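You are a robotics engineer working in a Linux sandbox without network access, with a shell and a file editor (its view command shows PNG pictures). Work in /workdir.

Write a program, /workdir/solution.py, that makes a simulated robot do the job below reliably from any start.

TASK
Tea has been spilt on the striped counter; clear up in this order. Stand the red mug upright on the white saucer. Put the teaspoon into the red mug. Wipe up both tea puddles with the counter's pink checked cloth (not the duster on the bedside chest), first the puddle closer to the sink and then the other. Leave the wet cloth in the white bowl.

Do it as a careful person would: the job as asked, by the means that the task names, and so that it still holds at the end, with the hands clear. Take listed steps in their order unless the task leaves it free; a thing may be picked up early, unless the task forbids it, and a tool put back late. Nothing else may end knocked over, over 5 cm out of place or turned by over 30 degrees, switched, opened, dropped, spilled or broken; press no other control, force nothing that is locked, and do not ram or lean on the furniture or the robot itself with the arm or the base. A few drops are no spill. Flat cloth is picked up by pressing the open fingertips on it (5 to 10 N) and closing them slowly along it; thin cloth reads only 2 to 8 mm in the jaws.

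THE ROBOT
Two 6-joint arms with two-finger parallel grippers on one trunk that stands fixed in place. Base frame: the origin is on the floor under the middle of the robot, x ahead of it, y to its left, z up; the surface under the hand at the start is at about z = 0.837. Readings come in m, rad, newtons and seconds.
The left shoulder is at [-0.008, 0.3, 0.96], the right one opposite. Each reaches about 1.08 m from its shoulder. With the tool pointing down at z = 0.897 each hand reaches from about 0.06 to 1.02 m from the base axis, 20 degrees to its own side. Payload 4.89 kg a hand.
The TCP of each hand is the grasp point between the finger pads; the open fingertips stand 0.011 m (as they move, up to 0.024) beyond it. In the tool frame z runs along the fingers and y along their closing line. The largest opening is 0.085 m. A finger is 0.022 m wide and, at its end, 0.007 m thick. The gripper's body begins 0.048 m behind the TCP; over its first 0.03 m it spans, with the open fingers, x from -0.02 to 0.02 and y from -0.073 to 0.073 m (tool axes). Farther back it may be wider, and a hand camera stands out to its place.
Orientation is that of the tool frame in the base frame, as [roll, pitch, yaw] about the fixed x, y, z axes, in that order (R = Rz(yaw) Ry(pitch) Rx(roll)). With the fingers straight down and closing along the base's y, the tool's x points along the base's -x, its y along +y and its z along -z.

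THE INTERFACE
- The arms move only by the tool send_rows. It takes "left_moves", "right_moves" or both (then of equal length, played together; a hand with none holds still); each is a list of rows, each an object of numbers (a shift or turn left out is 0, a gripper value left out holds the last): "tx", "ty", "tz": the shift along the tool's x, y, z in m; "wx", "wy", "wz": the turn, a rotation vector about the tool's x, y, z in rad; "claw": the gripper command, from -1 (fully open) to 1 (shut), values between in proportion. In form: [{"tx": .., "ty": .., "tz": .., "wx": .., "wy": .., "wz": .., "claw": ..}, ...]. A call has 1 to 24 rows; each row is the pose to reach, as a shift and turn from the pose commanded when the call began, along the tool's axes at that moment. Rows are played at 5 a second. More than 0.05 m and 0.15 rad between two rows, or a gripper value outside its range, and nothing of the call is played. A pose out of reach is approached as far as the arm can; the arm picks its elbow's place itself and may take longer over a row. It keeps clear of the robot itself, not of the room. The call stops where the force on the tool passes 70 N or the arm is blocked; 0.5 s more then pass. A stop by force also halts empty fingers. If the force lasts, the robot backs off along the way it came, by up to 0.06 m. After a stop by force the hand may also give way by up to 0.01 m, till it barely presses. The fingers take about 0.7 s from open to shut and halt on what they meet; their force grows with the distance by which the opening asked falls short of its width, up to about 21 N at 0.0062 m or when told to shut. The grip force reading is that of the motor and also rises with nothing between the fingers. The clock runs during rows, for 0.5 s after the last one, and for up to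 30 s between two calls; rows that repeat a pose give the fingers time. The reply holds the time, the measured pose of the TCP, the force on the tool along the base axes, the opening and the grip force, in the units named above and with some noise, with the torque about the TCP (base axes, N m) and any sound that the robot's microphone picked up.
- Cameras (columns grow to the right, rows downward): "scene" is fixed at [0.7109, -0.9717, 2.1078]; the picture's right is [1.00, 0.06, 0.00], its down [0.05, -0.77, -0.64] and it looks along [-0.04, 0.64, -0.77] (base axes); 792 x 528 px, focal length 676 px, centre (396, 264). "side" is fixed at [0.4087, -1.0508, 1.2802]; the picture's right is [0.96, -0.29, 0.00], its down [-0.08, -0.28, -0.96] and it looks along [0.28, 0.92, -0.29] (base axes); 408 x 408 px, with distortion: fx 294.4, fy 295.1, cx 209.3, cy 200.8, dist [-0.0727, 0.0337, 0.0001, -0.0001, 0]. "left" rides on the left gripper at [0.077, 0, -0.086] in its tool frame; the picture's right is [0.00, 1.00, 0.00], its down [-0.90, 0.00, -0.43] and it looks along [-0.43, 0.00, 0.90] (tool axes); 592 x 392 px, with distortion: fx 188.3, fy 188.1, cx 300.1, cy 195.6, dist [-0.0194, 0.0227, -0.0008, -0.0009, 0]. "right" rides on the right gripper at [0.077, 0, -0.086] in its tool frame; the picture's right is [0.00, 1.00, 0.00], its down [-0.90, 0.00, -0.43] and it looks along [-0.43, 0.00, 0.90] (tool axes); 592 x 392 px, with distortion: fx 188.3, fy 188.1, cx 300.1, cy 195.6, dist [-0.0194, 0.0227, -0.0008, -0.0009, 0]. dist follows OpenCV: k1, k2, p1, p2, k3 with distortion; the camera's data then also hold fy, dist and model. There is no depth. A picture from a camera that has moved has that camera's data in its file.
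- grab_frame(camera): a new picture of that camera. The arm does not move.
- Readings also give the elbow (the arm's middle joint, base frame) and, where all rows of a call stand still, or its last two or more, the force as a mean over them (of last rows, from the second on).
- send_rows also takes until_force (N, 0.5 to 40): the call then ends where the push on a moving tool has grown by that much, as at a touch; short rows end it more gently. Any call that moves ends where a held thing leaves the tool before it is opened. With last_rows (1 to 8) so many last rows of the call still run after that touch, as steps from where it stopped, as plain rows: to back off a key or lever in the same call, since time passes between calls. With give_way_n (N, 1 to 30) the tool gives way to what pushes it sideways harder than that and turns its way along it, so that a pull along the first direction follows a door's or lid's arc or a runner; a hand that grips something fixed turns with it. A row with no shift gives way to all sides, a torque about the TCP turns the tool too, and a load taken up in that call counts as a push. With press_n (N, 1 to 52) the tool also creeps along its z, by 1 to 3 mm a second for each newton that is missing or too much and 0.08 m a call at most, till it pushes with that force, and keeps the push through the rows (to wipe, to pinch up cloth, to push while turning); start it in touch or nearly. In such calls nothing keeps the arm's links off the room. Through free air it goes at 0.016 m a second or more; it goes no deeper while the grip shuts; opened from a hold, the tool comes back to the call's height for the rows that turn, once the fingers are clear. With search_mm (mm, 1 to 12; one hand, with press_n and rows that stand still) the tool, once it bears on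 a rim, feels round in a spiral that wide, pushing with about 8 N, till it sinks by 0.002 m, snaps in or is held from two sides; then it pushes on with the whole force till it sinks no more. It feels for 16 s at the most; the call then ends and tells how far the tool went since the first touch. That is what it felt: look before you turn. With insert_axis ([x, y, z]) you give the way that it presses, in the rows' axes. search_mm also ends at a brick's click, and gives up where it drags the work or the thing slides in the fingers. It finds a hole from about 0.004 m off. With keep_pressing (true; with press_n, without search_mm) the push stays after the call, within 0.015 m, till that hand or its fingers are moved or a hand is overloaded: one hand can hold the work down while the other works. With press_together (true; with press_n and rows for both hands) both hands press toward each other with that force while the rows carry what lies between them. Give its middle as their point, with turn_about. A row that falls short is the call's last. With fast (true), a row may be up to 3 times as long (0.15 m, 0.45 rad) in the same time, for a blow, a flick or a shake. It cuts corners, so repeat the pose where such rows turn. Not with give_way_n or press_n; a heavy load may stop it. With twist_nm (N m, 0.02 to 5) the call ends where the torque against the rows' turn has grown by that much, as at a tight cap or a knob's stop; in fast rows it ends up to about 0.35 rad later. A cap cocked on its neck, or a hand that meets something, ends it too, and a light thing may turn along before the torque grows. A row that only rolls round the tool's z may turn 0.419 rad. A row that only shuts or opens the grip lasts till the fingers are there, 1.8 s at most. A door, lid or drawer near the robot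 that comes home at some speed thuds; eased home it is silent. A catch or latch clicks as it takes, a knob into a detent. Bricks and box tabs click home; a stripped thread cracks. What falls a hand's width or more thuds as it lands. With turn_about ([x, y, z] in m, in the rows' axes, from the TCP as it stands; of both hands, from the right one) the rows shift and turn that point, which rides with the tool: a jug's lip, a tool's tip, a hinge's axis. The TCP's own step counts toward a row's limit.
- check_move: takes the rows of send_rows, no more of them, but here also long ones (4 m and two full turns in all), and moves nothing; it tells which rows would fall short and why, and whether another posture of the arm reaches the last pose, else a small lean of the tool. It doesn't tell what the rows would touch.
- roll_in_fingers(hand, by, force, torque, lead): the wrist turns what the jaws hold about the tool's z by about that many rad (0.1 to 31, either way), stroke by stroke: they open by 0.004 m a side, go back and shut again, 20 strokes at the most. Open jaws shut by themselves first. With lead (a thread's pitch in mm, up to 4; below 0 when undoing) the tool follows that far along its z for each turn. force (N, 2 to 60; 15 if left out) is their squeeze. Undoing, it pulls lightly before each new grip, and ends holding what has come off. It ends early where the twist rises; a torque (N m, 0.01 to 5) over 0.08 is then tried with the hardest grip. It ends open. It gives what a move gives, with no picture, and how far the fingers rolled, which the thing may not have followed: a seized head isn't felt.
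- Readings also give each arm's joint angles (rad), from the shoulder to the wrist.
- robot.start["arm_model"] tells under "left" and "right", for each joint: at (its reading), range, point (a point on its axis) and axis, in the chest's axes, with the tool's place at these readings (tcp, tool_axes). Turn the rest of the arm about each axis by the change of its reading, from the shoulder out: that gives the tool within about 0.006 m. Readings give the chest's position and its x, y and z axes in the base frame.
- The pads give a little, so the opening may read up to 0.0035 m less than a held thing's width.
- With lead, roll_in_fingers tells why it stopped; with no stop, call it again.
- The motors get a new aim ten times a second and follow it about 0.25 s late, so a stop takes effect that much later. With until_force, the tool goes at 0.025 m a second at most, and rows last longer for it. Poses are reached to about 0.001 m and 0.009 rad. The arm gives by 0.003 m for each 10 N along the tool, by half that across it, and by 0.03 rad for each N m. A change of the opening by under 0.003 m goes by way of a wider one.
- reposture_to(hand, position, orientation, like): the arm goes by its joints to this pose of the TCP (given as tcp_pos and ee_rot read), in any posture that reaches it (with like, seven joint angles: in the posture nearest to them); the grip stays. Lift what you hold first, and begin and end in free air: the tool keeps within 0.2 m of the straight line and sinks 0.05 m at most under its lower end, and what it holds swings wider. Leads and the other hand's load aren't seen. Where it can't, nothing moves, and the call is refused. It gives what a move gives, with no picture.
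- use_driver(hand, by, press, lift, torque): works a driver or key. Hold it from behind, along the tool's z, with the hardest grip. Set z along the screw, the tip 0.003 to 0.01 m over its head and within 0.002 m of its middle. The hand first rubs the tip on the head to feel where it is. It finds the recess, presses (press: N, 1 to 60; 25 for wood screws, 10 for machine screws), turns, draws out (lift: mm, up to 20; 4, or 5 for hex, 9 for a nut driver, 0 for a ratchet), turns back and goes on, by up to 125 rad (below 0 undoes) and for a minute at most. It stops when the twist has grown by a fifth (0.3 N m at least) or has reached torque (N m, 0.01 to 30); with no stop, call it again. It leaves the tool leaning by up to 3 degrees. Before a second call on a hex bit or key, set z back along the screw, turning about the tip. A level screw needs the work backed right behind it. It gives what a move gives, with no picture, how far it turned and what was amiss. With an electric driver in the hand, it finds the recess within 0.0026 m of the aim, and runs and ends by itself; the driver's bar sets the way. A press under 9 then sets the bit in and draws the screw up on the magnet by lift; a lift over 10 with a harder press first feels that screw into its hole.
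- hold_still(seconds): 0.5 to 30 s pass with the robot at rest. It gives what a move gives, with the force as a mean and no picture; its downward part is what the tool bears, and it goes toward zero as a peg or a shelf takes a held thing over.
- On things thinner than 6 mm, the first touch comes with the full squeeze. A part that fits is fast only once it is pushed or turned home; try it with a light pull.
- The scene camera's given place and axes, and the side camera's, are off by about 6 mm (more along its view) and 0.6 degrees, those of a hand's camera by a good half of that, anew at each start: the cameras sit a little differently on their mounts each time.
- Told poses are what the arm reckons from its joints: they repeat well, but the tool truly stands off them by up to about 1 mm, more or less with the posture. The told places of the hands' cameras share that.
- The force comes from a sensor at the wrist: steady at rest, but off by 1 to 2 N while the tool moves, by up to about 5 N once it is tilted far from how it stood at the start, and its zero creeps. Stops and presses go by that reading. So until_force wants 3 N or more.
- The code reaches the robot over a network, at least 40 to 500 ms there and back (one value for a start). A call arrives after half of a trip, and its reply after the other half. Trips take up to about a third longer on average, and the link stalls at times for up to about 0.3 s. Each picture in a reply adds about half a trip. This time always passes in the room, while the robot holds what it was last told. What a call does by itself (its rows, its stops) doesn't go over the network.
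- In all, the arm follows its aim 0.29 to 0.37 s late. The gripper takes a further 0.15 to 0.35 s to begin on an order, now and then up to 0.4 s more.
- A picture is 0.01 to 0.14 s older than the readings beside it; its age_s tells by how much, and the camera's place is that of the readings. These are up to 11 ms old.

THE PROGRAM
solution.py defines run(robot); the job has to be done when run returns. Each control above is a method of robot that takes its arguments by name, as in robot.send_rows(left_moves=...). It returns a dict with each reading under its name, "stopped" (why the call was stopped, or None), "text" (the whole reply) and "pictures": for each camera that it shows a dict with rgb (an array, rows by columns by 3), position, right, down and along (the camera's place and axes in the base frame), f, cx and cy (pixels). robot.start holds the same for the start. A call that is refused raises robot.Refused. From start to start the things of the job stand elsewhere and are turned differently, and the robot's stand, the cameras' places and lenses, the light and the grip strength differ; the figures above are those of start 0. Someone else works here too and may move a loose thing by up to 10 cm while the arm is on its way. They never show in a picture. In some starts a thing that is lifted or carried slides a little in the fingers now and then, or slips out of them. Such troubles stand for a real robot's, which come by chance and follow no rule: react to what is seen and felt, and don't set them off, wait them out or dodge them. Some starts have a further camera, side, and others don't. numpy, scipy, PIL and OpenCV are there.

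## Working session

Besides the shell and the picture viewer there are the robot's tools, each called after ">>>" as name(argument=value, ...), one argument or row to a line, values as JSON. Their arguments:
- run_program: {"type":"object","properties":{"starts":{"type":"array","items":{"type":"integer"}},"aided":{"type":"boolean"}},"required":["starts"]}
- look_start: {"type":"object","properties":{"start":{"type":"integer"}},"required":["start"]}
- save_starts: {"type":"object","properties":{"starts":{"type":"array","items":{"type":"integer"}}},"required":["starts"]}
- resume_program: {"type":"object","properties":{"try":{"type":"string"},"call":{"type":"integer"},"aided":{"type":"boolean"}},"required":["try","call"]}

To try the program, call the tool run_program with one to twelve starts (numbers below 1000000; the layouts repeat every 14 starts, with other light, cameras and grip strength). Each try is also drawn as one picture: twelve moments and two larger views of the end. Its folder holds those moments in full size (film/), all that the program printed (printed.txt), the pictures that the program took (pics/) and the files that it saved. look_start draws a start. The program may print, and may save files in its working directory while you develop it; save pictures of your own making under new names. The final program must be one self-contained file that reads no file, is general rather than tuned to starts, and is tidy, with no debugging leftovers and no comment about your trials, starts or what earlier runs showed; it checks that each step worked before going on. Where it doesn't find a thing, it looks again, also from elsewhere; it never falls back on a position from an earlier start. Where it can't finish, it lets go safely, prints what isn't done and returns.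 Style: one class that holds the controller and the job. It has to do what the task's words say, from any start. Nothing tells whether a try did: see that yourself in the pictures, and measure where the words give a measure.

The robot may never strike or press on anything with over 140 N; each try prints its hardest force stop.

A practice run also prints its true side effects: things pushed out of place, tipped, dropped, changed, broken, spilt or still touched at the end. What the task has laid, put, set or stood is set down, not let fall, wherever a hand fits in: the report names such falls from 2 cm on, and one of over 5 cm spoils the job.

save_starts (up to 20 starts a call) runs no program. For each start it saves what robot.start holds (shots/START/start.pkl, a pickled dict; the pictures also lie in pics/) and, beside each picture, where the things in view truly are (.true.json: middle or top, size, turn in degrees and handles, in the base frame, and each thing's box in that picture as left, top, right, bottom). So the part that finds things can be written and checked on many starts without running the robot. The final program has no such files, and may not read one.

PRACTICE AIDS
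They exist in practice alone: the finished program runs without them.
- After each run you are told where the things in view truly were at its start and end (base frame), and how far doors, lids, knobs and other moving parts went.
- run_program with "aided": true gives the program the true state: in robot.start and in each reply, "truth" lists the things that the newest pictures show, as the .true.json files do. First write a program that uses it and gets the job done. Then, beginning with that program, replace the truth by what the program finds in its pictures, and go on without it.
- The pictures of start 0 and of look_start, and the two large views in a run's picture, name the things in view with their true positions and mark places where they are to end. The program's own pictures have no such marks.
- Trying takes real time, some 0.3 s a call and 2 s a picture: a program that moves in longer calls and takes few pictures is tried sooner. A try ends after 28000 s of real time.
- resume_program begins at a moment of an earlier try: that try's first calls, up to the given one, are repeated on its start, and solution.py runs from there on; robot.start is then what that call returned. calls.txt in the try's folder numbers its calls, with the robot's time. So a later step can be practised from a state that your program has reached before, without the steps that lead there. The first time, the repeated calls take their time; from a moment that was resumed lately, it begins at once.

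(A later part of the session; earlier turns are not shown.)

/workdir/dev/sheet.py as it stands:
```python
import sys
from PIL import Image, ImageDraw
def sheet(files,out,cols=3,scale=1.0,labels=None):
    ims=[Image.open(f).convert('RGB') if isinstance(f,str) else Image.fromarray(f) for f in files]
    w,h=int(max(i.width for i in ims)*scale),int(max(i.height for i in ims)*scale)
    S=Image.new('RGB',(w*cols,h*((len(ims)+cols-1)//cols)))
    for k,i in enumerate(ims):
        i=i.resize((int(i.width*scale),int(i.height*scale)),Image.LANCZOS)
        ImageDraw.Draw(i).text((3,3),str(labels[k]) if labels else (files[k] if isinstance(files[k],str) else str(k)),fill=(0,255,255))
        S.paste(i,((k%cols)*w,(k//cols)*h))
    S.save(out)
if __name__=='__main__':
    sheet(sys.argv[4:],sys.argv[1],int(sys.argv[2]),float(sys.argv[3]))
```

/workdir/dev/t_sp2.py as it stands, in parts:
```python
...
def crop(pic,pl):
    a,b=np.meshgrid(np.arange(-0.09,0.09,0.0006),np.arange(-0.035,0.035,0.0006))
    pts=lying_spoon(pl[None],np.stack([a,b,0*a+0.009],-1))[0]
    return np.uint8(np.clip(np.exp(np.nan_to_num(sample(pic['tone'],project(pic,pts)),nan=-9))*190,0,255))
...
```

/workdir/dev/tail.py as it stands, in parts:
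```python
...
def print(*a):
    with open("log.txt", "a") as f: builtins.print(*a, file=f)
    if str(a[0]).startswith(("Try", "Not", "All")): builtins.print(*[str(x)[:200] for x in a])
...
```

>>> run_program(
  starts=[200,201,202,203,204,205,206,207,208,209,210,211],
)

```text
start 200: the program ran to its end; ended at 210 s after 122 calls; force stops 0; side effects: none; picture: runs/024_start200/film.png
truly, at the start (base frame, m): mug middle [0.982, -0.269, 0.884], turned 77.0 degrees; saucer middle [0.452, -0.204, 0.847], turned -10.0 degrees; teaspoon middle [0.339, 0.049, 0.844], turned 149.0 degrees; checked cloth middle [0.612, 0.313, 0.847], its own corners [[0.541, 0.263, 0.848], [0.537, 0.345, 0.842], [0.537, 0.347, 0.855], [0.534, 0.28, 0.852]], 19% lying open; cereal bowl middle [0.346, 0.319, 0.871], turned -154.0 degrees; cleaner spray head middle [0.442, -0.592, 0.953], turned -20.0 degrees; cleaner spray trigger middle [0.42, -0.584, 1.014], turned to -0.0 degrees (shut 0.0, open 22.0); sink plug middle [0.455, -0.489, 0.851], turned -90.0 degrees; sponge middle [0.34, -0.489, 0.853]; cleaner spray bottle middle [0.46, -0.599, 0.921], turned -20.0 degrees; nozzle cap middle [0.465, -0.699, 1.031], turned -110.0 degrees; mug middle [0.338, -0.592, 0.884], turned 70.0 degrees
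truly, at the end (base frame, m): mug middle [0.459, -0.188, 0.891], turned 73.0 degrees; saucer middle [0.452, -0.204, 0.847], turned -10.0 degrees; teaspoon middle [0.469, -0.217, 0.913], turned 151.0 degrees; checked cloth middle [0.347, 0.322, 0.875], its own corners [[0.312, 0.271, 0.875], [0.287, 0.309, 0.876], [0.284, 0.332, 0.888], [0.303, 0.271, 0.891]], 11% lying open; cereal bowl middle [0.346, 0.319, 0.871], turned -154.0 degrees; cleaner spray head middle [0.442, -0.592, 0.953], turned -20.0 degrees; nozzle cap middle [0.465, -0.699, 1.031], turned -110.0 degrees; cleaner spray trigger middle [0.42, -0.584, 1.014], turned to -0.0 degrees (shut 0.0, open 22.0); washing-up liquid middle [0.465, -0.699, 0.935], turned -110.0 degrees; cleaner spray bottle middle [0.46, -0.599, 0.921], turned -20.0 degrees; mug middle [0.338, -0.592, 0.884], turned 70.0 degrees; tumbler middle [0.34, -0.706, 0.883], turned -90.0 degrees; sink plug middle [0.455, -0.489, 0.851], turned -90.0 degrees; sponge middle [0.34, -0.489, 0.853]
truly, parts that move: cleaner spray trigger turns from 0 (shut) to 22 (open) degrees: -0 at the start, -0 to -0 on the way, -0 at the end; tap nozzle turns from 0 (shut) to 28 (open) degrees: -0 at the start, -0 to -0 on the way, -0 at the end; tap hose turns from 0 (shut) to 22 (open) degrees: -0 at the start, -0 to -0 on the way, -0 at the end; top counter drawer slides from 0 (shut) to 380 (open) mm: 0 at the start, 0 to 0 on the way, 0 at the end; right sink cupboard door turns from 0 (shut) to 100 (open) degrees: 0 at the start, 0 to 0 on the way, 0 at the end; tap lever turns from 0 (shut) to 90 (open) degrees: 0 at the start, 0 to 0 on the way, 0 at the end; middle counter drawer slides from 0 (shut) to 380 (open) mm: 0 at the start, 0 to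 0 on the way, 0 at the end
All done.

start 201: the program ran to its end; ended at 214 s after 114 calls; force stops 0; side effects: none; picture: runs/024_start201/film.png
truly, at the start (base frame, m): mug middle [0.865, -0.213, 0.884], turned -11.0 degrees; saucer middle [0.484, -0.306, 0.847], turned 136.0 degrees; teaspoon middle [0.516, -0.035, 0.844], turned 80.0 degrees; checked cloth middle [0.662, 0.313, 0.847], its own corners [[0.591, 0.263, 0.848], [0.587, 0.345, 0.842], [0.587, 0.347, 0.855], [0.584, 0.28, 0.852]], 19% lying open; cereal bowl middle [0.449, 0.356, 0.871], turned 17.0 degrees; cleaner spray trigger middle [0.47, -0.625, 1.014], turned to -0.0 degrees (shut 0.0, open 22.0); cleaner spray head middle [0.492, -0.633, 0.953], turned -20.0 degrees; sink plug middle [0.505, -0.529, 0.851], turned -90.0 degrees; sponge middle [0.39, -0.529, 0.853]
truly, at the end (base frame, m): mug middle [0.501, -0.312, 0.891], turned -12.0 degrees; saucer middle [0.484, -0.306, 0.847], turned 136.0 degrees; teaspoon middle [0.48, -0.327, 0.912], turned 76.0 degrees; checked cloth middle [0.45, 0.353, 0.874], its own corners [[0.395, 0.329, 0.878], [0.403, 0.395, 0.879], [0.407, 0.403, 0.888], [0.385, 0.344, 0.895]], 11% lying open; cereal bowl middle [0.449, 0.356, 0.871], turned 17.0 degrees; cleaner spray head middle [0.492, -0.633, 0.953], turned -20.0 degrees; cleaner spray trigger middle [0.47, -0.625, 1.014], turned to -0.0 degrees (shut 0.0, open 22.0); nozzle cap middle [0.515, -0.739, 1.031], turned -110.0 degrees; cleaner spray bottle middle [0.51, -0.639, 0.921], turned -20.0 degrees; washing-up liquid middle [0.515, -0.739, 0.935], turned -110.0 degrees; mug middle [0.388, -0.632, 0.884], turned 70.0 degrees; tumbler middle [0.39, -0.746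, 0.883], turned -90.0 degrees; sponge middle [0.39, -0.529, 0.853]; sink plug middle [0.505, -0.529, 0.851], turned -90.0 degrees
truly, parts that move: cleaner spray trigger turns from 0 (shut) to 22 (open) degrees: -0 at the start, -0 to -0 on the way, -0 at the end; tap nozzle turns from 0 (shut) to 28 (open) degrees: -0 at the start, -0 to -0 on the way, -0 at the end; top counter drawer slides from 0 (shut) to 380 (open) mm: 0 at the start, 0 to 0 on the way, 0 at the end; middle counter drawer slides from 0 (shut) to 380 (open) mm: 0 at the start, 0 to 0 on the way, 0 at the end; tap lever turns from 0 (shut) to 90 (open) degrees: 0 at the start, 0 to 0 on the way, 0 at the end
All done.

start 202: the program ran to its end; ended at 195 s after 118 calls; force stops 0; side effects: none; picture: runs/024_start202/film.png
truly, at the start (base frame, m): mug middle [0.838, -0.072, 0.884], turned 52.0 degrees; saucer middle [0.472, -0.368, 0.847], turned -164.0 degrees; teaspoon middle [0.533, -0.094, 0.844], turned 74.0 degrees; checked cloth middle [0.662, 0.313, 0.847], its own corners [[0.591, 0.263, 0.848], [0.587, 0.345, 0.842], [0.587, 0.347, 0.855], [0.584, 0.28, 0.852]], 19% lying open; cereal bowl middle [0.423, 0.374, 0.871], turned -43.0 degrees
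truly, at the end (base frame, m): mug middle [0.484, -0.356, 0.891], turned 50.0 degrees; saucer middle [0.472, -0.368, 0.847], turned -164.0 degrees; teaspoon middle [0.467, -0.389, 0.913], turned 77.0 degrees; checked cloth middle [0.425, 0.374, 0.875], its own corners [[0.366, 0.353, 0.879], [0.377, 0.415, 0.88], [0.381, 0.422, 0.889], [0.36, 0.36, 0.893]], 11% lying open; cereal bowl middle [0.423, 0.374, 0.871], turned -43.0 degrees; cleaner spray head middle [0.492, -0.631, 0.953], turned -20.0 degrees; cleaner spray trigger middle [0.47, -0.623, 1.014], turned to -0.0 degrees (shut 0.0, open 22.0); nozzle cap middle [0.515, -0.738, 1.031], turned -110.0 degrees; cleaner spray bottle middle [0.51, -0.638, 0.921], turned -20.0 degrees; washing-up liquid middle [0.515, -0.738, 0.935], turned -110.0 degrees; mug middle [0.388, -0.631, 0.884], turned 70.0 degrees; tumbler middle [0.39, -0.745, 0.883], turned -90.0 degrees; sponge middle [0.39, -0.528, 0.853]; sink plug middle [0.505, -0.528, 0.851], turned -90.0 degrees
truly, parts that move: cleaner spray trigger turns from 0 (shut) to 22 (open) degrees: -0 at the start, -0 to -0 on the way, -0 at the end; tap nozzle turns from 0 (shut) to 28 (open) degrees: -0 at the start, -0 to -0 on the way, -0 at the end; top counter drawer slides from 0 (shut) to 380 (open) mm: 0 at the start, 0 to 0 on the way, 0 at the end; middle counter drawer slides from 0 (shut) to 380 (open) mm: 0 at the start, 0 to 0 on the way, 0 at the end; tap lever turns from 0 (shut) to 90 (open) degrees: 0 at the start, 0 to 0 on the way, 0 at the end
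All done.

start 203: the program ran to its end; ended at 177 s after 112 calls; force stops 0; side effects: none; picture: runs/024_start203/film.png
truly, at the start (base frame, m): mug middle [0.939, -0.411, 0.884], turned -155.0 degrees; saucer middle [0.577, -0.296, 0.847], turned -142.0 degrees; teaspoon middle [0.441, 0.057, 0.844], turned -156.0 degrees; checked cloth middle [0.662, 0.363, 0.847], its own corners [[0.591, 0.313, 0.848], [0.587, 0.395, 0.842], [0.587, 0.397, 0.855], [0.584, 0.33, 0.852]], 19% lying open; cereal bowl middle [0.38, 0.259, 0.871], turned 99.0 degrees; cleaner spray head middle [0.492, -0.579, 0.953], turned -20.0 degrees; cleaner spray trigger middle [0.47, -0.571, 1.014], turned to -0.0 degrees (shut 0.0, open 22.0); nozzle cap middle [0.515, -0.686, 1.031], turned -110.0 degrees; cleaner spray bottle middle [0.51, -0.586, 0.921], turned -20.0 degrees; sink plug middle [0.505, -0.476, 0.851], turned -90.0 degrees; sponge middle [0.39, -0.476, 0.853]
truly, at the end (base frame, m): mug middle [0.563, -0.302, 0.891], turned -149.0 degrees; saucer middle [0.577, -0.296, 0.847], turned -142.0 degrees; teaspoon middle [0.597, -0.286, 0.913], turned -158.0 degrees; checked cloth middle [0.383, 0.258, 0.875], its own corners [[0.323, 0.242, 0.875], [0.337, 0.301, 0.878], [0.342, 0.307, 0.882], [0.317, 0.249, 0.891]], 11% lying open; cereal bowl middle [0.38, 0.259, 0.871], turned 99.0 degrees; cleaner spray head middle [0.492, -0.579, 0.953], turned -20.0 degrees; nozzle cap middle [0.515, -0.686, 1.031], turned -110.0 degrees; cleaner spray trigger middle [0.47, -0.571, 1.014], turned to -0.0 degrees (shut 0.0, open 22.0); washing-up liquid middle [0.515, -0.686, 0.935], turned -110.0 degrees; cleaner spray bottle middle [0.51, -0.586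, 0.921], turned -20.0 degrees; mug middle [0.388, -0.579, 0.884], turned 70.0 degrees; tumbler middle [0.39, -0.693, 0.883], turned -90.0 degrees; sponge middle [0.39, -0.476, 0.853]; sink plug middle [0.505, -0.476, 0.851], turned -90.0 degrees
truly, parts that move: cleaner spray trigger turns from 0 (shut) to 22 (open) degrees: -0 at the start, -0 to -0 on the way, -0 at the end; tap nozzle turns from 0 (shut) to 28 (open) degrees: -0 at the start, -0 to -0 on the way, -0 at the end; top counter drawer slides from 0 (shut) to 380 (open) mm: 0 at the start, 0 to 0 on the way, 0 at the end; middle counter drawer slides from 0 (shut) to 380 (open) mm: 0 at the start, 0 to 0 on the way, 0 at the end; tap lever turns from 0 (shut) to 90 (open) degrees: 0 at the start, 0 to 0 on the way, 0 at the end; tap hose turns from 0 (shut) to 22 (open) degrees: -0 at the start, -0 to -0 on the way, -0 at the end; right sink cupboard door turns from 0 (shut) to 100 (open) degrees: 0 at the start, 0 to 0 on the way, 0 at the end
All done.

start 204: the program ran to its end; ended at 207 s after 128 calls; force stops 0; side effects: none; picture: runs/024_start204/film.png
truly, at the start (base frame, m): mug middle [0.963, -0.126, 0.884], turned -30.0 degrees; saucer middle [0.459, -0.297, 0.847], turned -150.0 degrees; teaspoon middle [0.389, 0.054, 0.844], turned -123.0 degrees; checked cloth middle [0.662, 0.413, 0.847], its own corners [[0.591, 0.363, 0.848], [0.587, 0.445, 0.842], [0.587, 0.447, 0.855], [0.584, 0.38, 0.852]], 19% lying open; cereal bowl middle [0.476, 0.44, 0.871], turned 62.0 degrees; cleaner spray head middle [0.515, -0.578, 0.953], turned -20.0 degrees; cleaner spray trigger middle [0.493, -0.57, 1.014], turned to -0.0 degrees (shut 0.0, open 22.0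); nozzle cap middle [0.538, -0.685, 1.031], turned -110.0 degrees; mug middle [0.41, -0.578, 0.884], turned 70.0 degrees; cleaner spray bottle middle [0.533, -0.585, 0.921], turned -20.0 degrees; washing-up liquid middle [0.538, -0.685, 0.935], turned -110.0 degrees; tumbler middle [0.413, -0.692, 0.883], turned -90.0 degrees; sponge middle [0.413, -0.475, 0.853]
truly, at the end (base frame, m): mug middle [0.479, -0.296, 0.891], turned 3.0 degrees; saucer middle [0.459, -0.297, 0.847], turned -151.0 degrees; teaspoon middle [0.48, -0.288, 0.913], turned -157.0 degrees; checked cloth middle [0.478, 0.441, 0.876], its own corners [[0.431, 0.405, 0.873], [0.42, 0.466, 0.882], [0.421, 0.472, 0.891], [0.419, 0.408, 0.895]], 11% lying open; cereal bowl middle [0.476, 0.44, 0.871], turned 62.0 degrees; cleaner spray head middle [0.515, -0.578, 0.953], turned -20.0 degrees; nozzle cap middle [0.538, -0.685, 1.031], turned -110.0 degrees; cleaner spray trigger middle [0.493, -0.57, 1.014], turned to -0.0 degrees (shut 0.0, open 22.0); washing-up liquid middle [0.538, -0.685, 0.935], turned -110.0 degrees; cleaner spray bottle middle [0.533, -0.585, 0.921], turned -20.0 degrees; mug middle [0.41, -0.578, 0.884], turned 70.0 degrees; tumbler middle [0.413, -0.692, 0.883], turned -90.0 degrees; sponge middle [0.413, -0.475, 0.853]; sink plug middle [0.528, -0.475, 0.851], turned -90.0 degrees
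truly, parts that move: cleaner spray trigger turns from 0 (shut) to 22 (open) degrees: -0 at the start, -0 to -0 on the way, -0 at the end; tap nozzle turns from 0 (shut) to 28 (open) degrees: -0 at the start, -0 to -0 on the way, -0 at the end; top counter drawer slides from 0 (shut) to 380 (open) mm: 0 at the start, 0 to 0 on the way, 0 at the end; middle counter drawer slides from 0 (shut) to 380 (open) mm: 0 at the start, 0 to 0 on the way, 0 at the end; tap lever turns from 0 (shut) to 90 (open) degrees: 0 at the start, 0 to 0 on the way, 0 at the end; tap hose turns from 0 (shut) to 22 (open) degrees: -0 at the start, -0 to -0 on the way, -0 at the end
Trying to wipe the puddle nearer the sink: stopped in row 8 (left hand): the held thing left the tool; the commanded pose is now the measured one
All done.

start 205: the program ran to its end; ended at 212 s after 131 calls; force stops 0; side effects: none; picture: runs/024_start205/film.png
truly, at the start (base frame, m): mug middle [0.824, -0.37, 0.884], turned -139.0 degrees; saucer middle [0.421, -0.166, 0.847], turned -138.0 degrees; teaspoon middle [0.437, 0.004, 0.844], turned 32.0 degrees; checked cloth middle [0.662, 0.313, 0.847], its own corners [[0.591, 0.263, 0.848], [0.587, 0.345, 0.842], [0.587, 0.347, 0.855], [0.584, 0.28, 0.852]], 19% lying open; cereal bowl middle [0.429, 0.409, 0.871], turned 2.0 degrees
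truly, at the end (base frame, m): mug middle [0.407, -0.174, 0.891], turned -135.0 degrees; saucer middle [0.421, -0.166, 0.847], turned -138.0 degrees; teaspoon middle [0.402, -0.172, 0.914], turned 30.0 degrees; checked cloth middle [0.43, 0.411, 0.875], its own corners [[0.382, 0.372, 0.876], [0.377, 0.44, 0.88], [0.376, 0.445, 0.891], [0.37, 0.38, 0.894]], 11% lying open; cereal bowl middle [0.429, 0.409, 0.871], turned 2.0 degrees; cleaner spray head middle [0.492, -0.634, 0.953], turned -20.0 degrees; cleaner spray trigger middle [0.47, -0.626, 1.014], turned to -0.0 degrees (shut 0.0, open 22.0); nozzle cap middle [0.515, -0.74, 1.031], turned -110.0 degrees; cleaner spray bottle middle [0.51, -0.64, 0.921], turned -20.0 degrees; washing-up liquid middle [0.515, -0.74, 0.935], turned -110.0 degrees; mug middle [0.388, -0.633, 0.884], turned 70.0 degrees; tumbler middle [0.39, -0.747, 0.883], turned -90.0 degrees; sponge middle [0.39, -0.53, 0.853]; sink plug middle [0.505, -0.53, 0.851], turned -90.0 degrees
truly, parts that move: cleaner spray trigger turns from 0 (shut) to 22 (open) degrees: -0 at the start, -0 to -0 on the way, -0 at the end; tap nozzle turns from 0 (shut) to 28 (open) degrees: -0 at the start, -0 to -0 on the way, -0 at the end; top counter drawer slides from 0 (shut) to 380 (open) mm: 0 at the start, 0 to 0 on the way, 0 at the end; tap lever turns from 0 (shut) to 90 (open) degrees: 0 at the start, 0 to 0 on the way, 0 at the end
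All done.

start 206: the program ran to its end; ended at 258 s after 130 calls; force stops 0; side effects: none; picture: runs/024_start206/film.png
truly, at the start (base frame, m): mug middle [0.987, -0.377, 0.884], turned 34.0 degrees; saucer middle [0.474, -0.293, 0.847], turned -24.0 degrees; teaspoon middle [0.39, 0.007, 0.844], turned -51.0 degrees; checked cloth middle [0.662, 0.363, 0.847], its own corners [[0.591, 0.313, 0.848], [0.587, 0.395, 0.842], [0.587, 0.397, 0.855], [0.584, 0.33, 0.852]], 19% lying open; cereal bowl middle [0.434, 0.286, 0.871], turned 145.0 degrees; cleaner spray trigger middle [0.47, -0.597, 1.014], turned to -0.0 degrees (shut 0.0, open 22.0); cleaner spray head middle [0.492, -0.605, 0.953], turned -20.0 degrees; sponge middle [0.39, -0.502, 0.853]; sink plug middle [0.505, -0.502, 0.851], turned -90.0 degrees; cleaner spray bottle middle [0.51, -0.612, 0.921], turned -20.0 degrees; mug middle [0.388, -0.605, 0.884], turned 70.0 degrees; nozzle cap middle [0.515, -0.712, 1.031], turned -110.0 degrees
truly, at the end (base frame, m): mug middle [0.49, -0.295, 0.891], turned 0.0 degrees; saucer middle [0.474, -0.293, 0.847], turned -24.0 degrees; teaspoon middle [0.46, -0.279, 0.913], turned -54.0 degrees; checked cloth middle [0.436, 0.287, 0.875], its own corners [[0.387, 0.249, 0.877], [0.38, 0.313, 0.88], [0.381, 0.32, 0.888], [0.377, 0.256, 0.892]], 11% lying open; cereal bowl middle [0.434, 0.286, 0.871], turned 145.0 degrees; cleaner spray head middle [0.492, -0.605, 0.953], turned -20.0 degrees; cleaner spray trigger middle [0.47, -0.597, 1.014], turned to -0.0 degrees (shut 0.0, open 22.0); nozzle cap middle [0.515, -0.712, 1.031], turned -110.0 degrees; cleaner spray bottle middle [0.51, -0.612, 0.921], turned -20.0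 degrees; washing-up liquid middle [0.515, -0.712, 0.935], turned -110.0 degrees; mug middle [0.388, -0.605, 0.884], turned 70.0 degrees; tumbler middle [0.39, -0.719, 0.883], turned -90.0 degrees; sponge middle [0.39, -0.502, 0.853]; sink plug middle [0.505, -0.502, 0.851], turned -90.0 degrees
truly, parts that move: cleaner spray trigger turns from 0 (shut) to 22 (open) degrees: -0 at the start, -0 to -0 on the way, -0 at the end; tap nozzle turns from 0 (shut) to 28 (open) degrees: -0 at the start, -0 to -0 on the way, -0 at the end; top counter drawer slides from 0 (shut) to 380 (open) mm: 0 at the start, 0 to 0 on the way, 0 at the end; middle counter drawer slides from 0 (shut) to 380 (open) mm: 0 at the start, 0 to 0 on the way, 0 at the end; tap lever turns from 0 (shut) to 90 (open) degrees: 0 at the start, 0 to 0 on the way, 0 at the end; right sink cupboard door turns from 0 (shut) to 100 (open) degrees: 0 at the start, 0 to 0 on the way, 0 at the end
Trying to stand the mug on the saucer: a finger met the mug's rim
All done.

start 207: the program ran to its end; ended at 208 s after 118 calls; force stops 0; side effects: none; picture: runs/024_start207/film.png
truly, at the start (base frame, m): mug middle [0.835, -0.396, 0.884], turned -18.0 degrees; saucer middle [0.386, -0.303, 0.847], turned 4.0 degrees; teaspoon middle [0.487, 0.124, 0.844], turned 127.0 degrees; checked cloth middle [0.662, 0.363, 0.847], its own corners [[0.591, 0.313, 0.848], [0.587, 0.395, 0.842], [0.587, 0.397, 0.855], [0.584, 0.33, 0.852]], 19% lying open; cereal bowl middle [0.456, 0.361, 0.871], turned -134.0 degrees
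truly, at the end (base frame, m): mug middle [0.404, -0.306, 0.891], turned -17.0 degrees; saucer middle [0.386, -0.303, 0.847], turned 4.0 degrees; teaspoon middle [0.396, -0.318, 0.913], turned 120.0 degrees; checked cloth middle [0.458, 0.361, 0.874], its own corners [[0.409, 0.326, 0.874], [0.4, 0.383, 0.878], [0.403, 0.394, 0.885], [0.399, 0.33, 0.892]], 11% lying open; cereal bowl middle [0.456, 0.361, 0.871], turned -134.0 degrees; cleaner spray head middle [0.525, -0.628, 0.953], turned -20.0 degrees; cleaner spray trigger middle [0.503, -0.62, 1.014], turned to -0.0 degrees (shut 0.0, open 22.0); nozzle cap middle [0.548, -0.735, 1.031], turned -110.0 degrees; cleaner spray bottle middle [0.543, -0.635, 0.921], turned -20.0 degrees; washing-up liquid middle [0.548, -0.735, 0.935], turned -110.0 degrees; mug middle [0.421, -0.628, 0.884], turned 70.0 degrees; tumbler middle [0.423, -0.742, 0.883], turned -90.0 degrees; sponge middle [0.423, -0.525, 0.853]; sink plug middle [0.538, -0.525, 0.851], turned -90.0 degrees
truly, parts that move: cleaner spray trigger turns from 0 (shut) to 22 (open) degrees: -0 at the start, -0 to -0 on the way, -0 at the end; tap nozzle turns from 0 (shut) to 28 (open) degrees: -0 at the start, -0 to -0 on the way, -0 at the end; top counter drawer slides from 0 (shut) to 380 (open) mm: 0 at the start, 0 to 0 on the way, 0 at the end; middle counter drawer slides from 0 (shut) to 380 (open) mm: 0 at the start, 0 to 0 on the way, 0 at the end; tap lever turns from 0 (shut) to 90 (open) degrees: 0 at the start, 0 to 0 on the way, 0 at the end; tap hose turns from 0 (shut) to 22 (open) degrees: -0 at the start, -0 to -0 on the way, -0 at the end
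All done.

start 208: the program ran to its end; ended at 209 s after 124 calls; force stops 0; side effects: none; picture: runs/024_start208/film.png
truly, at the start (base frame, m): mug middle [0.759, -0.341, 0.884], turned -58.0 degrees; saucer middle [0.457, -0.233, 0.847], turned 167.0 degrees; teaspoon middle [0.523, 0.09, 0.844], turned 67.0 degrees; checked cloth middle [0.712, 0.413, 0.847], its own corners [[0.641, 0.363, 0.848], [0.637, 0.445, 0.842], [0.637, 0.447, 0.855], [0.634, 0.38, 0.852]], 19% lying open; cereal bowl middle [0.52, 0.403, 0.871], turned -46.0 degrees; cleaner spray trigger middle [0.52, -0.53, 1.014], turned to -0.0 degrees (shut 0.0, open 22.0); cleaner spray head middle [0.542, -0.538, 0.953], turned -20.0 degrees; sponge middle [0.44, -0.434, 0.853]; sink plug middle [0.555, -0.434, 0.851], turned -90.0 degrees; cleaner spray bottle middle [0.56, -0.544, 0.921], turned -20.0 degrees
truly, at the end (base frame, m): mug middle [0.463, -0.244, 0.891], turned -61.0 degrees; saucer middle [0.457, -0.233, 0.847], turned 167.0 degrees; teaspoon middle [0.44, -0.25, 0.916], turned 26.0 degrees; checked cloth middle [0.521, 0.402, 0.875], its own corners [[0.473, 0.365, 0.879], [0.464, 0.427, 0.88], [0.467, 0.435, 0.885], [0.462, 0.372, 0.895]], 11% lying open; cereal bowl middle [0.52, 0.403, 0.871], turned -46.0 degrees; nozzle cap middle [0.565, -0.644, 1.031], turned -110.0 degrees; cleaner spray head middle [0.542, -0.538, 0.953], turned -20.0 degrees; cleaner spray trigger middle [0.52, -0.53, 1.014], turned to -0.0 degrees (shut 0.0, open 22.0); washing-up liquid middle [0.565, -0.644, 0.935], turned -110.0 degrees; cleaner spray bottle middle [0.56, -0.544, 0.921], turned -20.0 degrees; mug middle [0.438, -0.537, 0.884], turned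 70.0 degrees; tumbler middle [0.44, -0.651, 0.883], turned -90.0 degrees; sponge middle [0.44, -0.434, 0.853]
truly, parts that move: cleaner spray trigger turns from 0 (shut) to 22 (open) degrees: -0 at the start, -0 to -0 on the way, -0 at the end; top counter drawer slides from 0 (shut) to 380 (open) mm: 0 at the start, 0 to 0 on the way, 0 at the end; middle counter drawer slides from 0 (shut) to 380 (open) mm: 0 at the start, 0 to 0 on the way, 0 at the end; tap nozzle turns from 0 (shut) to 28 (open) degrees: -0 at the start, -0 to -0 on the way, -0 at the end; tap lever turns from 0 (shut) to 90 (open) degrees: 0 at the start, 0 to 0 on the way, 0 at the end; tap hose turns from 0 (shut) to 22 (open) degrees: -0 at the start, -0 to -0 on the way, -0 at the end
Trying to put the spoon into the mug: stopped in row 6 (left hand): the held thing left the tool; the commanded pose is now the measured one
All done.

start 209: the program ran to its end; ended at 180 s after 105 calls; force stops 0; side effects: none; picture: runs/024_start209/film.png
truly, at the start (base frame, m): mug middle [0.688, -0.283, 0.884], turned -105.0 degrees; saucer middle [0.489, -0.235, 0.847], turned 154.0 degrees; teaspoon middle [0.464, -0.022, 0.844], turned 0.0 degrees; checked cloth middle [0.662, 0.413, 0.847], its own corners [[0.591, 0.363, 0.848], [0.587, 0.445, 0.842], [0.587, 0.447, 0.855], [0.584, 0.38, 0.852]], 19% lying open; cereal bowl middle [0.447, 0.384, 0.871], turned 65.0 degrees; cleaner spray trigger middle [0.494, -0.571, 1.014], turned to -0.0 degrees (shut 0.0, open 22.0); cleaner spray head middle [0.516, -0.579, 0.953], turned -20.0 degrees; sponge middle [0.414, -0.475, 0.853]; sink plug middle [0.529, -0.475, 0.851], turned -90.0 degrees; cleaner spray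 bottle middle [0.534, -0.585, 0.921], turned -20.0 degrees
truly, at the end (base frame, m): mug middle [0.483, -0.248, 0.891], turned -106.0 degrees; saucer middle [0.489, -0.235, 0.847], turned 154.0 degrees; teaspoon middle [0.473, -0.217, 0.914], turned -43.0 degrees; checked cloth middle [0.448, 0.385, 0.875], its own corners [[0.398, 0.348, 0.879], [0.392, 0.411, 0.882], [0.393, 0.419, 0.892], [0.389, 0.354, 0.894]], 11% lying open; cereal bowl middle [0.447, 0.384, 0.871], turned 65.0 degrees; cleaner spray head middle [0.516, -0.579, 0.953], turned -20.0 degrees; nozzle cap middle [0.539, -0.685, 1.031], turned -110.0 degrees; cleaner spray trigger middle [0.494, -0.571, 1.014], turned to -0.0 degrees (shut 0.0, open 22.0); washing-up liquid middle [0.539, -0.685, 0.935], turned -110.0 degrees; cleaner spray bottle middle [0.534, -0.585, 0.921], turned -20.0 degrees; mug middle [0.412, -0.578, 0.884], turned 70.0 degrees; tumbler middle [0.414, -0.692, 0.883], turned -90.0 degrees; sponge middle [0.414, -0.475, 0.853]; sink plug middle [0.529, -0.475, 0.851], turned -90.0 degrees
truly, parts that move: cleaner spray trigger turns from 0 (shut) to 22 (open) degrees: -0 at the start, -0 to -0 on the way, -0 at the end; tap nozzle turns from 0 (shut) to 28 (open) degrees: -0 at the start, -0 to -0 on the way, -0 at the end; top counter drawer slides from 0 (shut) to 380 (open) mm: 0 at the start, 0 to 0 on the way, 0 at the end; middle counter drawer slides from 0 (shut) to 380 (open) mm: 0 at the start, 0 to 0 on the way, 0 at the end; tap lever turns from 0 (shut) to 90 (open) degrees: 0 at the start, 0 to 0 on the way, 0 at the end; tap hose turns from 0 (shut) to 22 (open) degrees: -0 at the start, -0 to -0 on the way, -0 at the end; right sink cupboard door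 turns from 0 (shut) to 100 (open) degrees: 0 at the start, 0 to 0 on the way, 0 at the end
All done.

start 210: the program ran to its end; ended at 273 s after 146 calls; force stops 0; side effects: none; picture: runs/024_start210/film.png
truly, at the start (base frame, m): mug middle [0.958, -0.401, 0.884], turned 109.0 degrees; saucer middle [0.513, -0.337, 0.847], turned 176.0 degrees; teaspoon middle [0.408, -0.045, 0.844], turned -129.0 degrees; checked cloth middle [0.612, 0.313, 0.847], its own corners [[0.541, 0.263, 0.848], [0.537, 0.345, 0.842], [0.537, 0.347, 0.855], [0.534, 0.28, 0.852]], 19% lying open; cereal bowl middle [0.41, 0.36, 0.871], turned 35.0 degrees; cleaner spray head middle [0.442, -0.616, 0.953], turned -20.0 degrees; cleaner spray trigger middle [0.42, -0.608, 1.014], turned to -0.0 degrees (shut 0.0, open 22.0); sink plug middle [0.455, -0.512, 0.851], turned -90.0 degrees; cleaner spray bottle middle [0.46, -0.622, 0.921], turned -20.0 degrees; sponge middle [0.34, -0.512, 0.853]; nozzle cap middle [0.465, -0.722, 1.031], turned -110.0 degrees; mug middle [0.338, -0.615, 0.884], turned 70.0 degrees
truly, at the end (base frame, m): mug middle [0.513, -0.322, 0.891], turned 91.0 degrees; saucer middle [0.513, -0.337, 0.847], turned 176.0 degrees; teaspoon middle [0.527, -0.325, 0.913], turned -134.0 degrees; checked cloth middle [0.413, 0.363, 0.875], its own corners [[0.354, 0.341, 0.876], [0.366, 0.402, 0.879], [0.371, 0.409, 0.885], [0.346, 0.35, 0.892]], 11% lying open; cereal bowl middle [0.41, 0.36, 0.871], turned 35.0 degrees; cleaner spray head middle [0.442, -0.616, 0.953], turned -20.0 degrees; cleaner spray trigger middle [0.42, -0.608, 1.014], turned to -0.0 degrees (shut 0.0, open 22.0); nozzle cap middle [0.465, -0.722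, 1.031], turned -110.0 degrees; cleaner spray bottle middle [0.46, -0.622, 0.921], turned -20.0 degrees; washing-up liquid middle [0.465, -0.722, 0.935], turned -110.0 degrees; mug middle [0.338, -0.615, 0.884], turned 70.0 degrees; tumbler middle [0.34, -0.729, 0.883], turned -90.0 degrees; sink plug middle [0.455, -0.512, 0.851], turned -90.0 degrees; sponge middle [0.34, -0.512, 0.853]
truly, parts that move: cleaner spray trigger turns from 0 (shut) to 22 (open) degrees: -0 at the start, -0 to -0 on the way, -0 at the end; tap nozzle turns from 0 (shut) to 28 (open) degrees: -0 at the start, -0 to -0 on the way, -0 at the end; tap hose turns from 0 (shut) to 22 (open) degrees: -0 at the start, -0 to -0 on the way, -0 at the end; top counter drawer slides from 0 (shut) to 380 (open) mm: 0 at the start, 0 to 0 on the way, 0 at the end; tap lever turns from 0 (shut) to 90 (open) degrees: 0 at the start, 0 to 0 on the way, 0 at the end
Trying to stand the mug on the saucer: the mug has slid in the fingers
Trying to stand the mug on the saucer: the mug has slid in the fingers
All done.

start 211: the program ran to its end; ended at 230 s after 120 calls; force stops 0; side effects: none; picture: runs/024_start211/film.png
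truly, at the start (base frame, m): mug middle [0.888, -0.375, 0.884], turned -30.0 degrees; saucer middle [0.386, -0.202, 0.847], turned -175.0 degrees; teaspoon middle [0.436, 0.106, 0.844], turned -162.0 degrees; checked cloth middle [0.662, 0.363, 0.847], its own corners [[0.591, 0.313, 0.848], [0.587, 0.395, 0.842], [0.587, 0.397, 0.855], [0.584, 0.33, 0.852]], 19% lying open; cereal bowl middle [0.409, 0.402, 0.871], turned 105.0 degrees; cleaner spray head middle [0.492, -0.569, 0.953], turned -20.0 degrees; cleaner spray trigger middle [0.47, -0.561, 1.014], turned to -0.0 degrees (shut 0.0, open 22.0); sink plug middle [0.505, -0.465, 0.851], turned -90.0 degrees; cleaner spray bottle middle [0.51, -0.575, 0.921], turned -20.0 degrees; sponge middle [0.39, -0.465, 0.853]; nozzle cap middle [0.515, -0.675, 1.031], turned -110.0 degrees
truly, at the end (base frame, m): mug middle [0.402, -0.213, 0.891], turned -33.0 degrees; saucer middle [0.386, -0.202, 0.847], turned -175.0 degrees; teaspoon middle [0.406, -0.197, 0.913], turned -169.0 degrees; checked cloth middle [0.409, 0.405, 0.876], its own corners [[0.362, 0.369, 0.874], [0.355, 0.431, 0.884], [0.356, 0.437, 0.891], [0.35, 0.373, 0.895]], 11% lying open; cereal bowl middle [0.409, 0.402, 0.871], turned 105.0 degrees; cleaner spray head middle [0.492, -0.569, 0.953], turned -20.0 degrees; nozzle cap middle [0.515, -0.675, 1.031], turned -110.0 degrees; cleaner spray trigger middle [0.47, -0.561, 1.014], turned to -0.0 degrees (shut 0.0, open 22.0); washing-up liquid middle [0.515, -0.675, 0.935], turned -110.0 degrees; cleaner spray bottle middle [0.51, -0.575, 0.921], turned -20.0 degrees; mug middle [0.388, -0.567, 0.884], turned 70.0 degrees; tumbler middle [0.39, -0.682, 0.883], turned -90.0 degrees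; sponge middle [0.39, -0.465, 0.853]; sink plug middle [0.505, -0.465, 0.851], turned -90.0 degrees
truly, parts that move: cleaner spray trigger turns from 0 (shut) to 22 (open) degrees: -0 at the start, -0 to -0 on the way, -0 at the end; tap nozzle turns from 0 (shut) to 28 (open) degrees: -0 at the start, -0 to -0 on the way, -0 at the end; top counter drawer slides from 0 (shut) to 380 (open) mm: 0 at the start, 0 to 0 on the way, 0 at the end; right sink cupboard door turns from 0 (shut) to 100 (open) degrees: 0 at the start, 0 to 0 on the way, 0 at the end; tap lever turns from 0 (shut) to 90 (open) degrees: 0 at the start, 0 to 0 on the way, 0 at the end; tap hose turns from 0 (shut) to 22 (open) degrees: -0 at the start, -0 to -0 on the way, -0 at the end; middle counter drawer slides from 0 (shut) to 380 (open) mm: 0 at the start, 0 to 0 on the way, 0 at the end
All done.
```

```bash
cd /workdir; ls runs/024_start200 runs/024_start200/film; python3 -c "
from PIL import Image; import glob
for f in sorted(glob.glob('runs/024_start200/film/*.png'))[-4:]: print(f, Image.open(f).size)"; head -3 runs/024_start206/calls.txt | cut -c1-200; sed -n 24,40p runs/024_start206/calls.txt | cut -c1-160; ls runs/024_start206/pics | grep png | tr '\n' ' '
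```

```text
runs/024_start200:
calls.txt
film
film.png
pics
printed.txt
solution.py

runs/024_start200/film:
00_0s.png
01_12s.png
02_34s.png
03_51s.png
04_63s.png
05_81s.png
06_94s.png
07_114s.png
08_131s.png
09_152s.png
10_189s.png
11_210s.png
runs/024_start200/film/08_131s.png (640, 400)
runs/024_start200/film/09_152s.png (640, 400)
runs/024_start200/film/10_189s.png (640, 400)
runs/024_start200/film/11_210s.png (640, 400)
1 2.6 s send_rows
2 5.1 s send_rows
3 5.6 s grab_frame
24 55.2 s grab_frame
25 58.9 s send_rows
26 59.3 s grab_frame
27 61.9 s send_rows
28 62.4 s grab_frame
29 64.2 s send_rows
30 66.3 s send_rows
31 68.2 s send_rows
32 70.0 s send_rows
33 72.3 s send_rows
34 72.8 s grab_frame
35 75.8 s send_rows
36 76.4 s grab_frame
37 80.1 s send_rows
38 80.6 s grab_frame
39 82.2 s send_rows
40 84.9 s send_rows
000_left.png 000_right.png 000_scene.png 000_side.png 004_left.png 006_left.png 009_left.png 011_left.png 014_left.png 018_right.png 020_right.png 023_right.png 026_right.png 028_right.png 032_right.png 034_right.png 037_right.png 044_right.png 047_right.png 049_right.png 054_right.png 058_right.png 060_right.png 063_right.png 065_right.png 067_right.png 070_right.png 072_right.png 074_right.png 077_right.png 079_right.png 081_right.png 084_right.png 086_right.png 088_right.png 091_right.png 092_right.png 099_right.png 102_right.png 104_right.png 114_right.png 121_right.png 124_left.png 126_left.png 139_left.png 146_left.png 148_left.png 155_left.png 158_right.png 
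```

```bash
cd /workdir/dev; cat > t_end.py <<'E'
import sys,glob,numpy as np
from PIL import Image
from sheet import sheet
R=sorted(glob.glob('/workdir/runs/'+sys.argv[1]))
ims=[np.asarray(Image.open(sorted(glob.glob(r+'/film/*.png'))[-1]).convert('RGB').crop((170,90,470,350))) for r in R]
sheet(ims,'/tmp/w.png',4,1.25,[r.split('/')[-1] for r in R])
E
python3 t_end.py '024*'; cd ../runs/024_start206/pics; python3 ../../../dev/sheet.py /tmp/q.png 3 0.7 034_right.png 037_right.png 044_right.png
```

```text
(no output)
```

View /tmp/w.png

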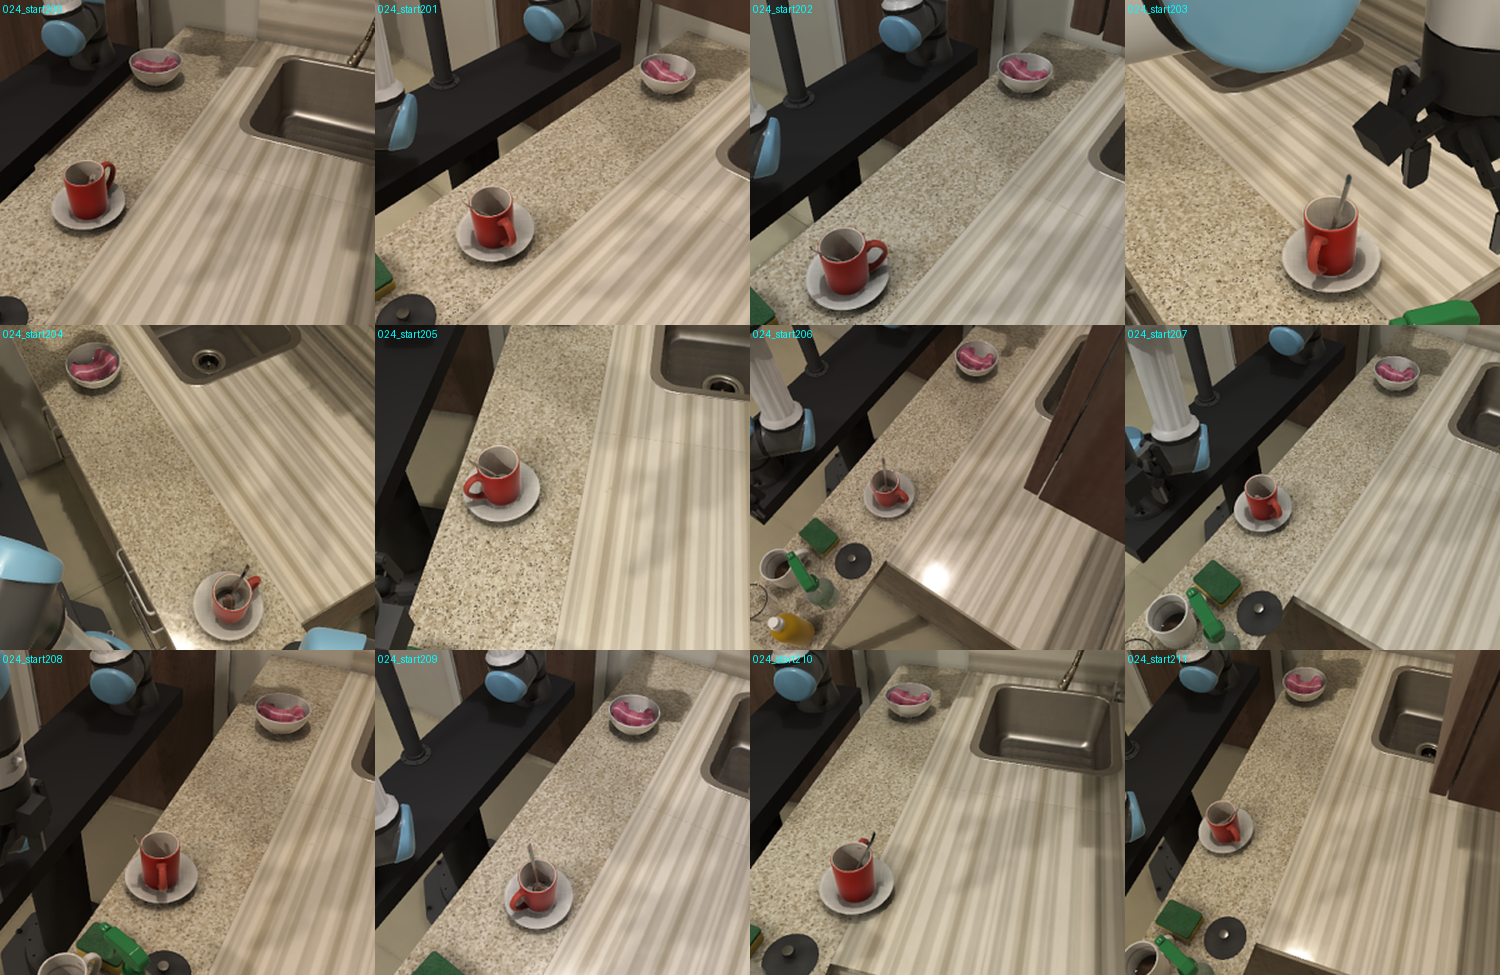

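View /tmp/q.png

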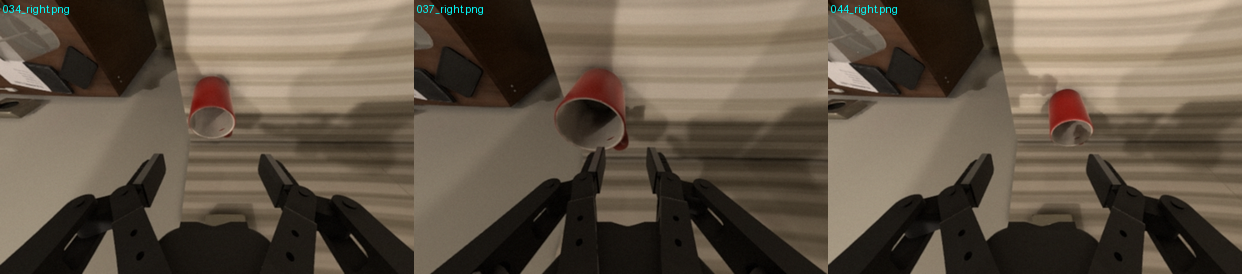

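```bash
cd /workdir/dev; cat > t_end2.py <<'E'
import sys,glob,numpy as np
from PIL import Image
from sheet import sheet
R=sorted(glob.glob('/workdir/runs/'+sys.argv[1]))
ims=[]
for r in R:
    a=np.asarray(Image.open(sorted(glob.glob(r+'/pics/*_left.png'))[-3]).convert('RGB'),float)[:260]
    g=a.mean(-1,keepdims=True); ims.append(np.clip(g+2.0*(a-g*np.median((a/np.maximum(g,1)).reshape(-1,3),0)),0,255).astype(np.uint8))
sheet(ims,'/tmp/w.png',3,0.85,[r.split('/')[-1] for r in R])
E
python3 t_end2.py '024*'
```

```text
(no output)
```

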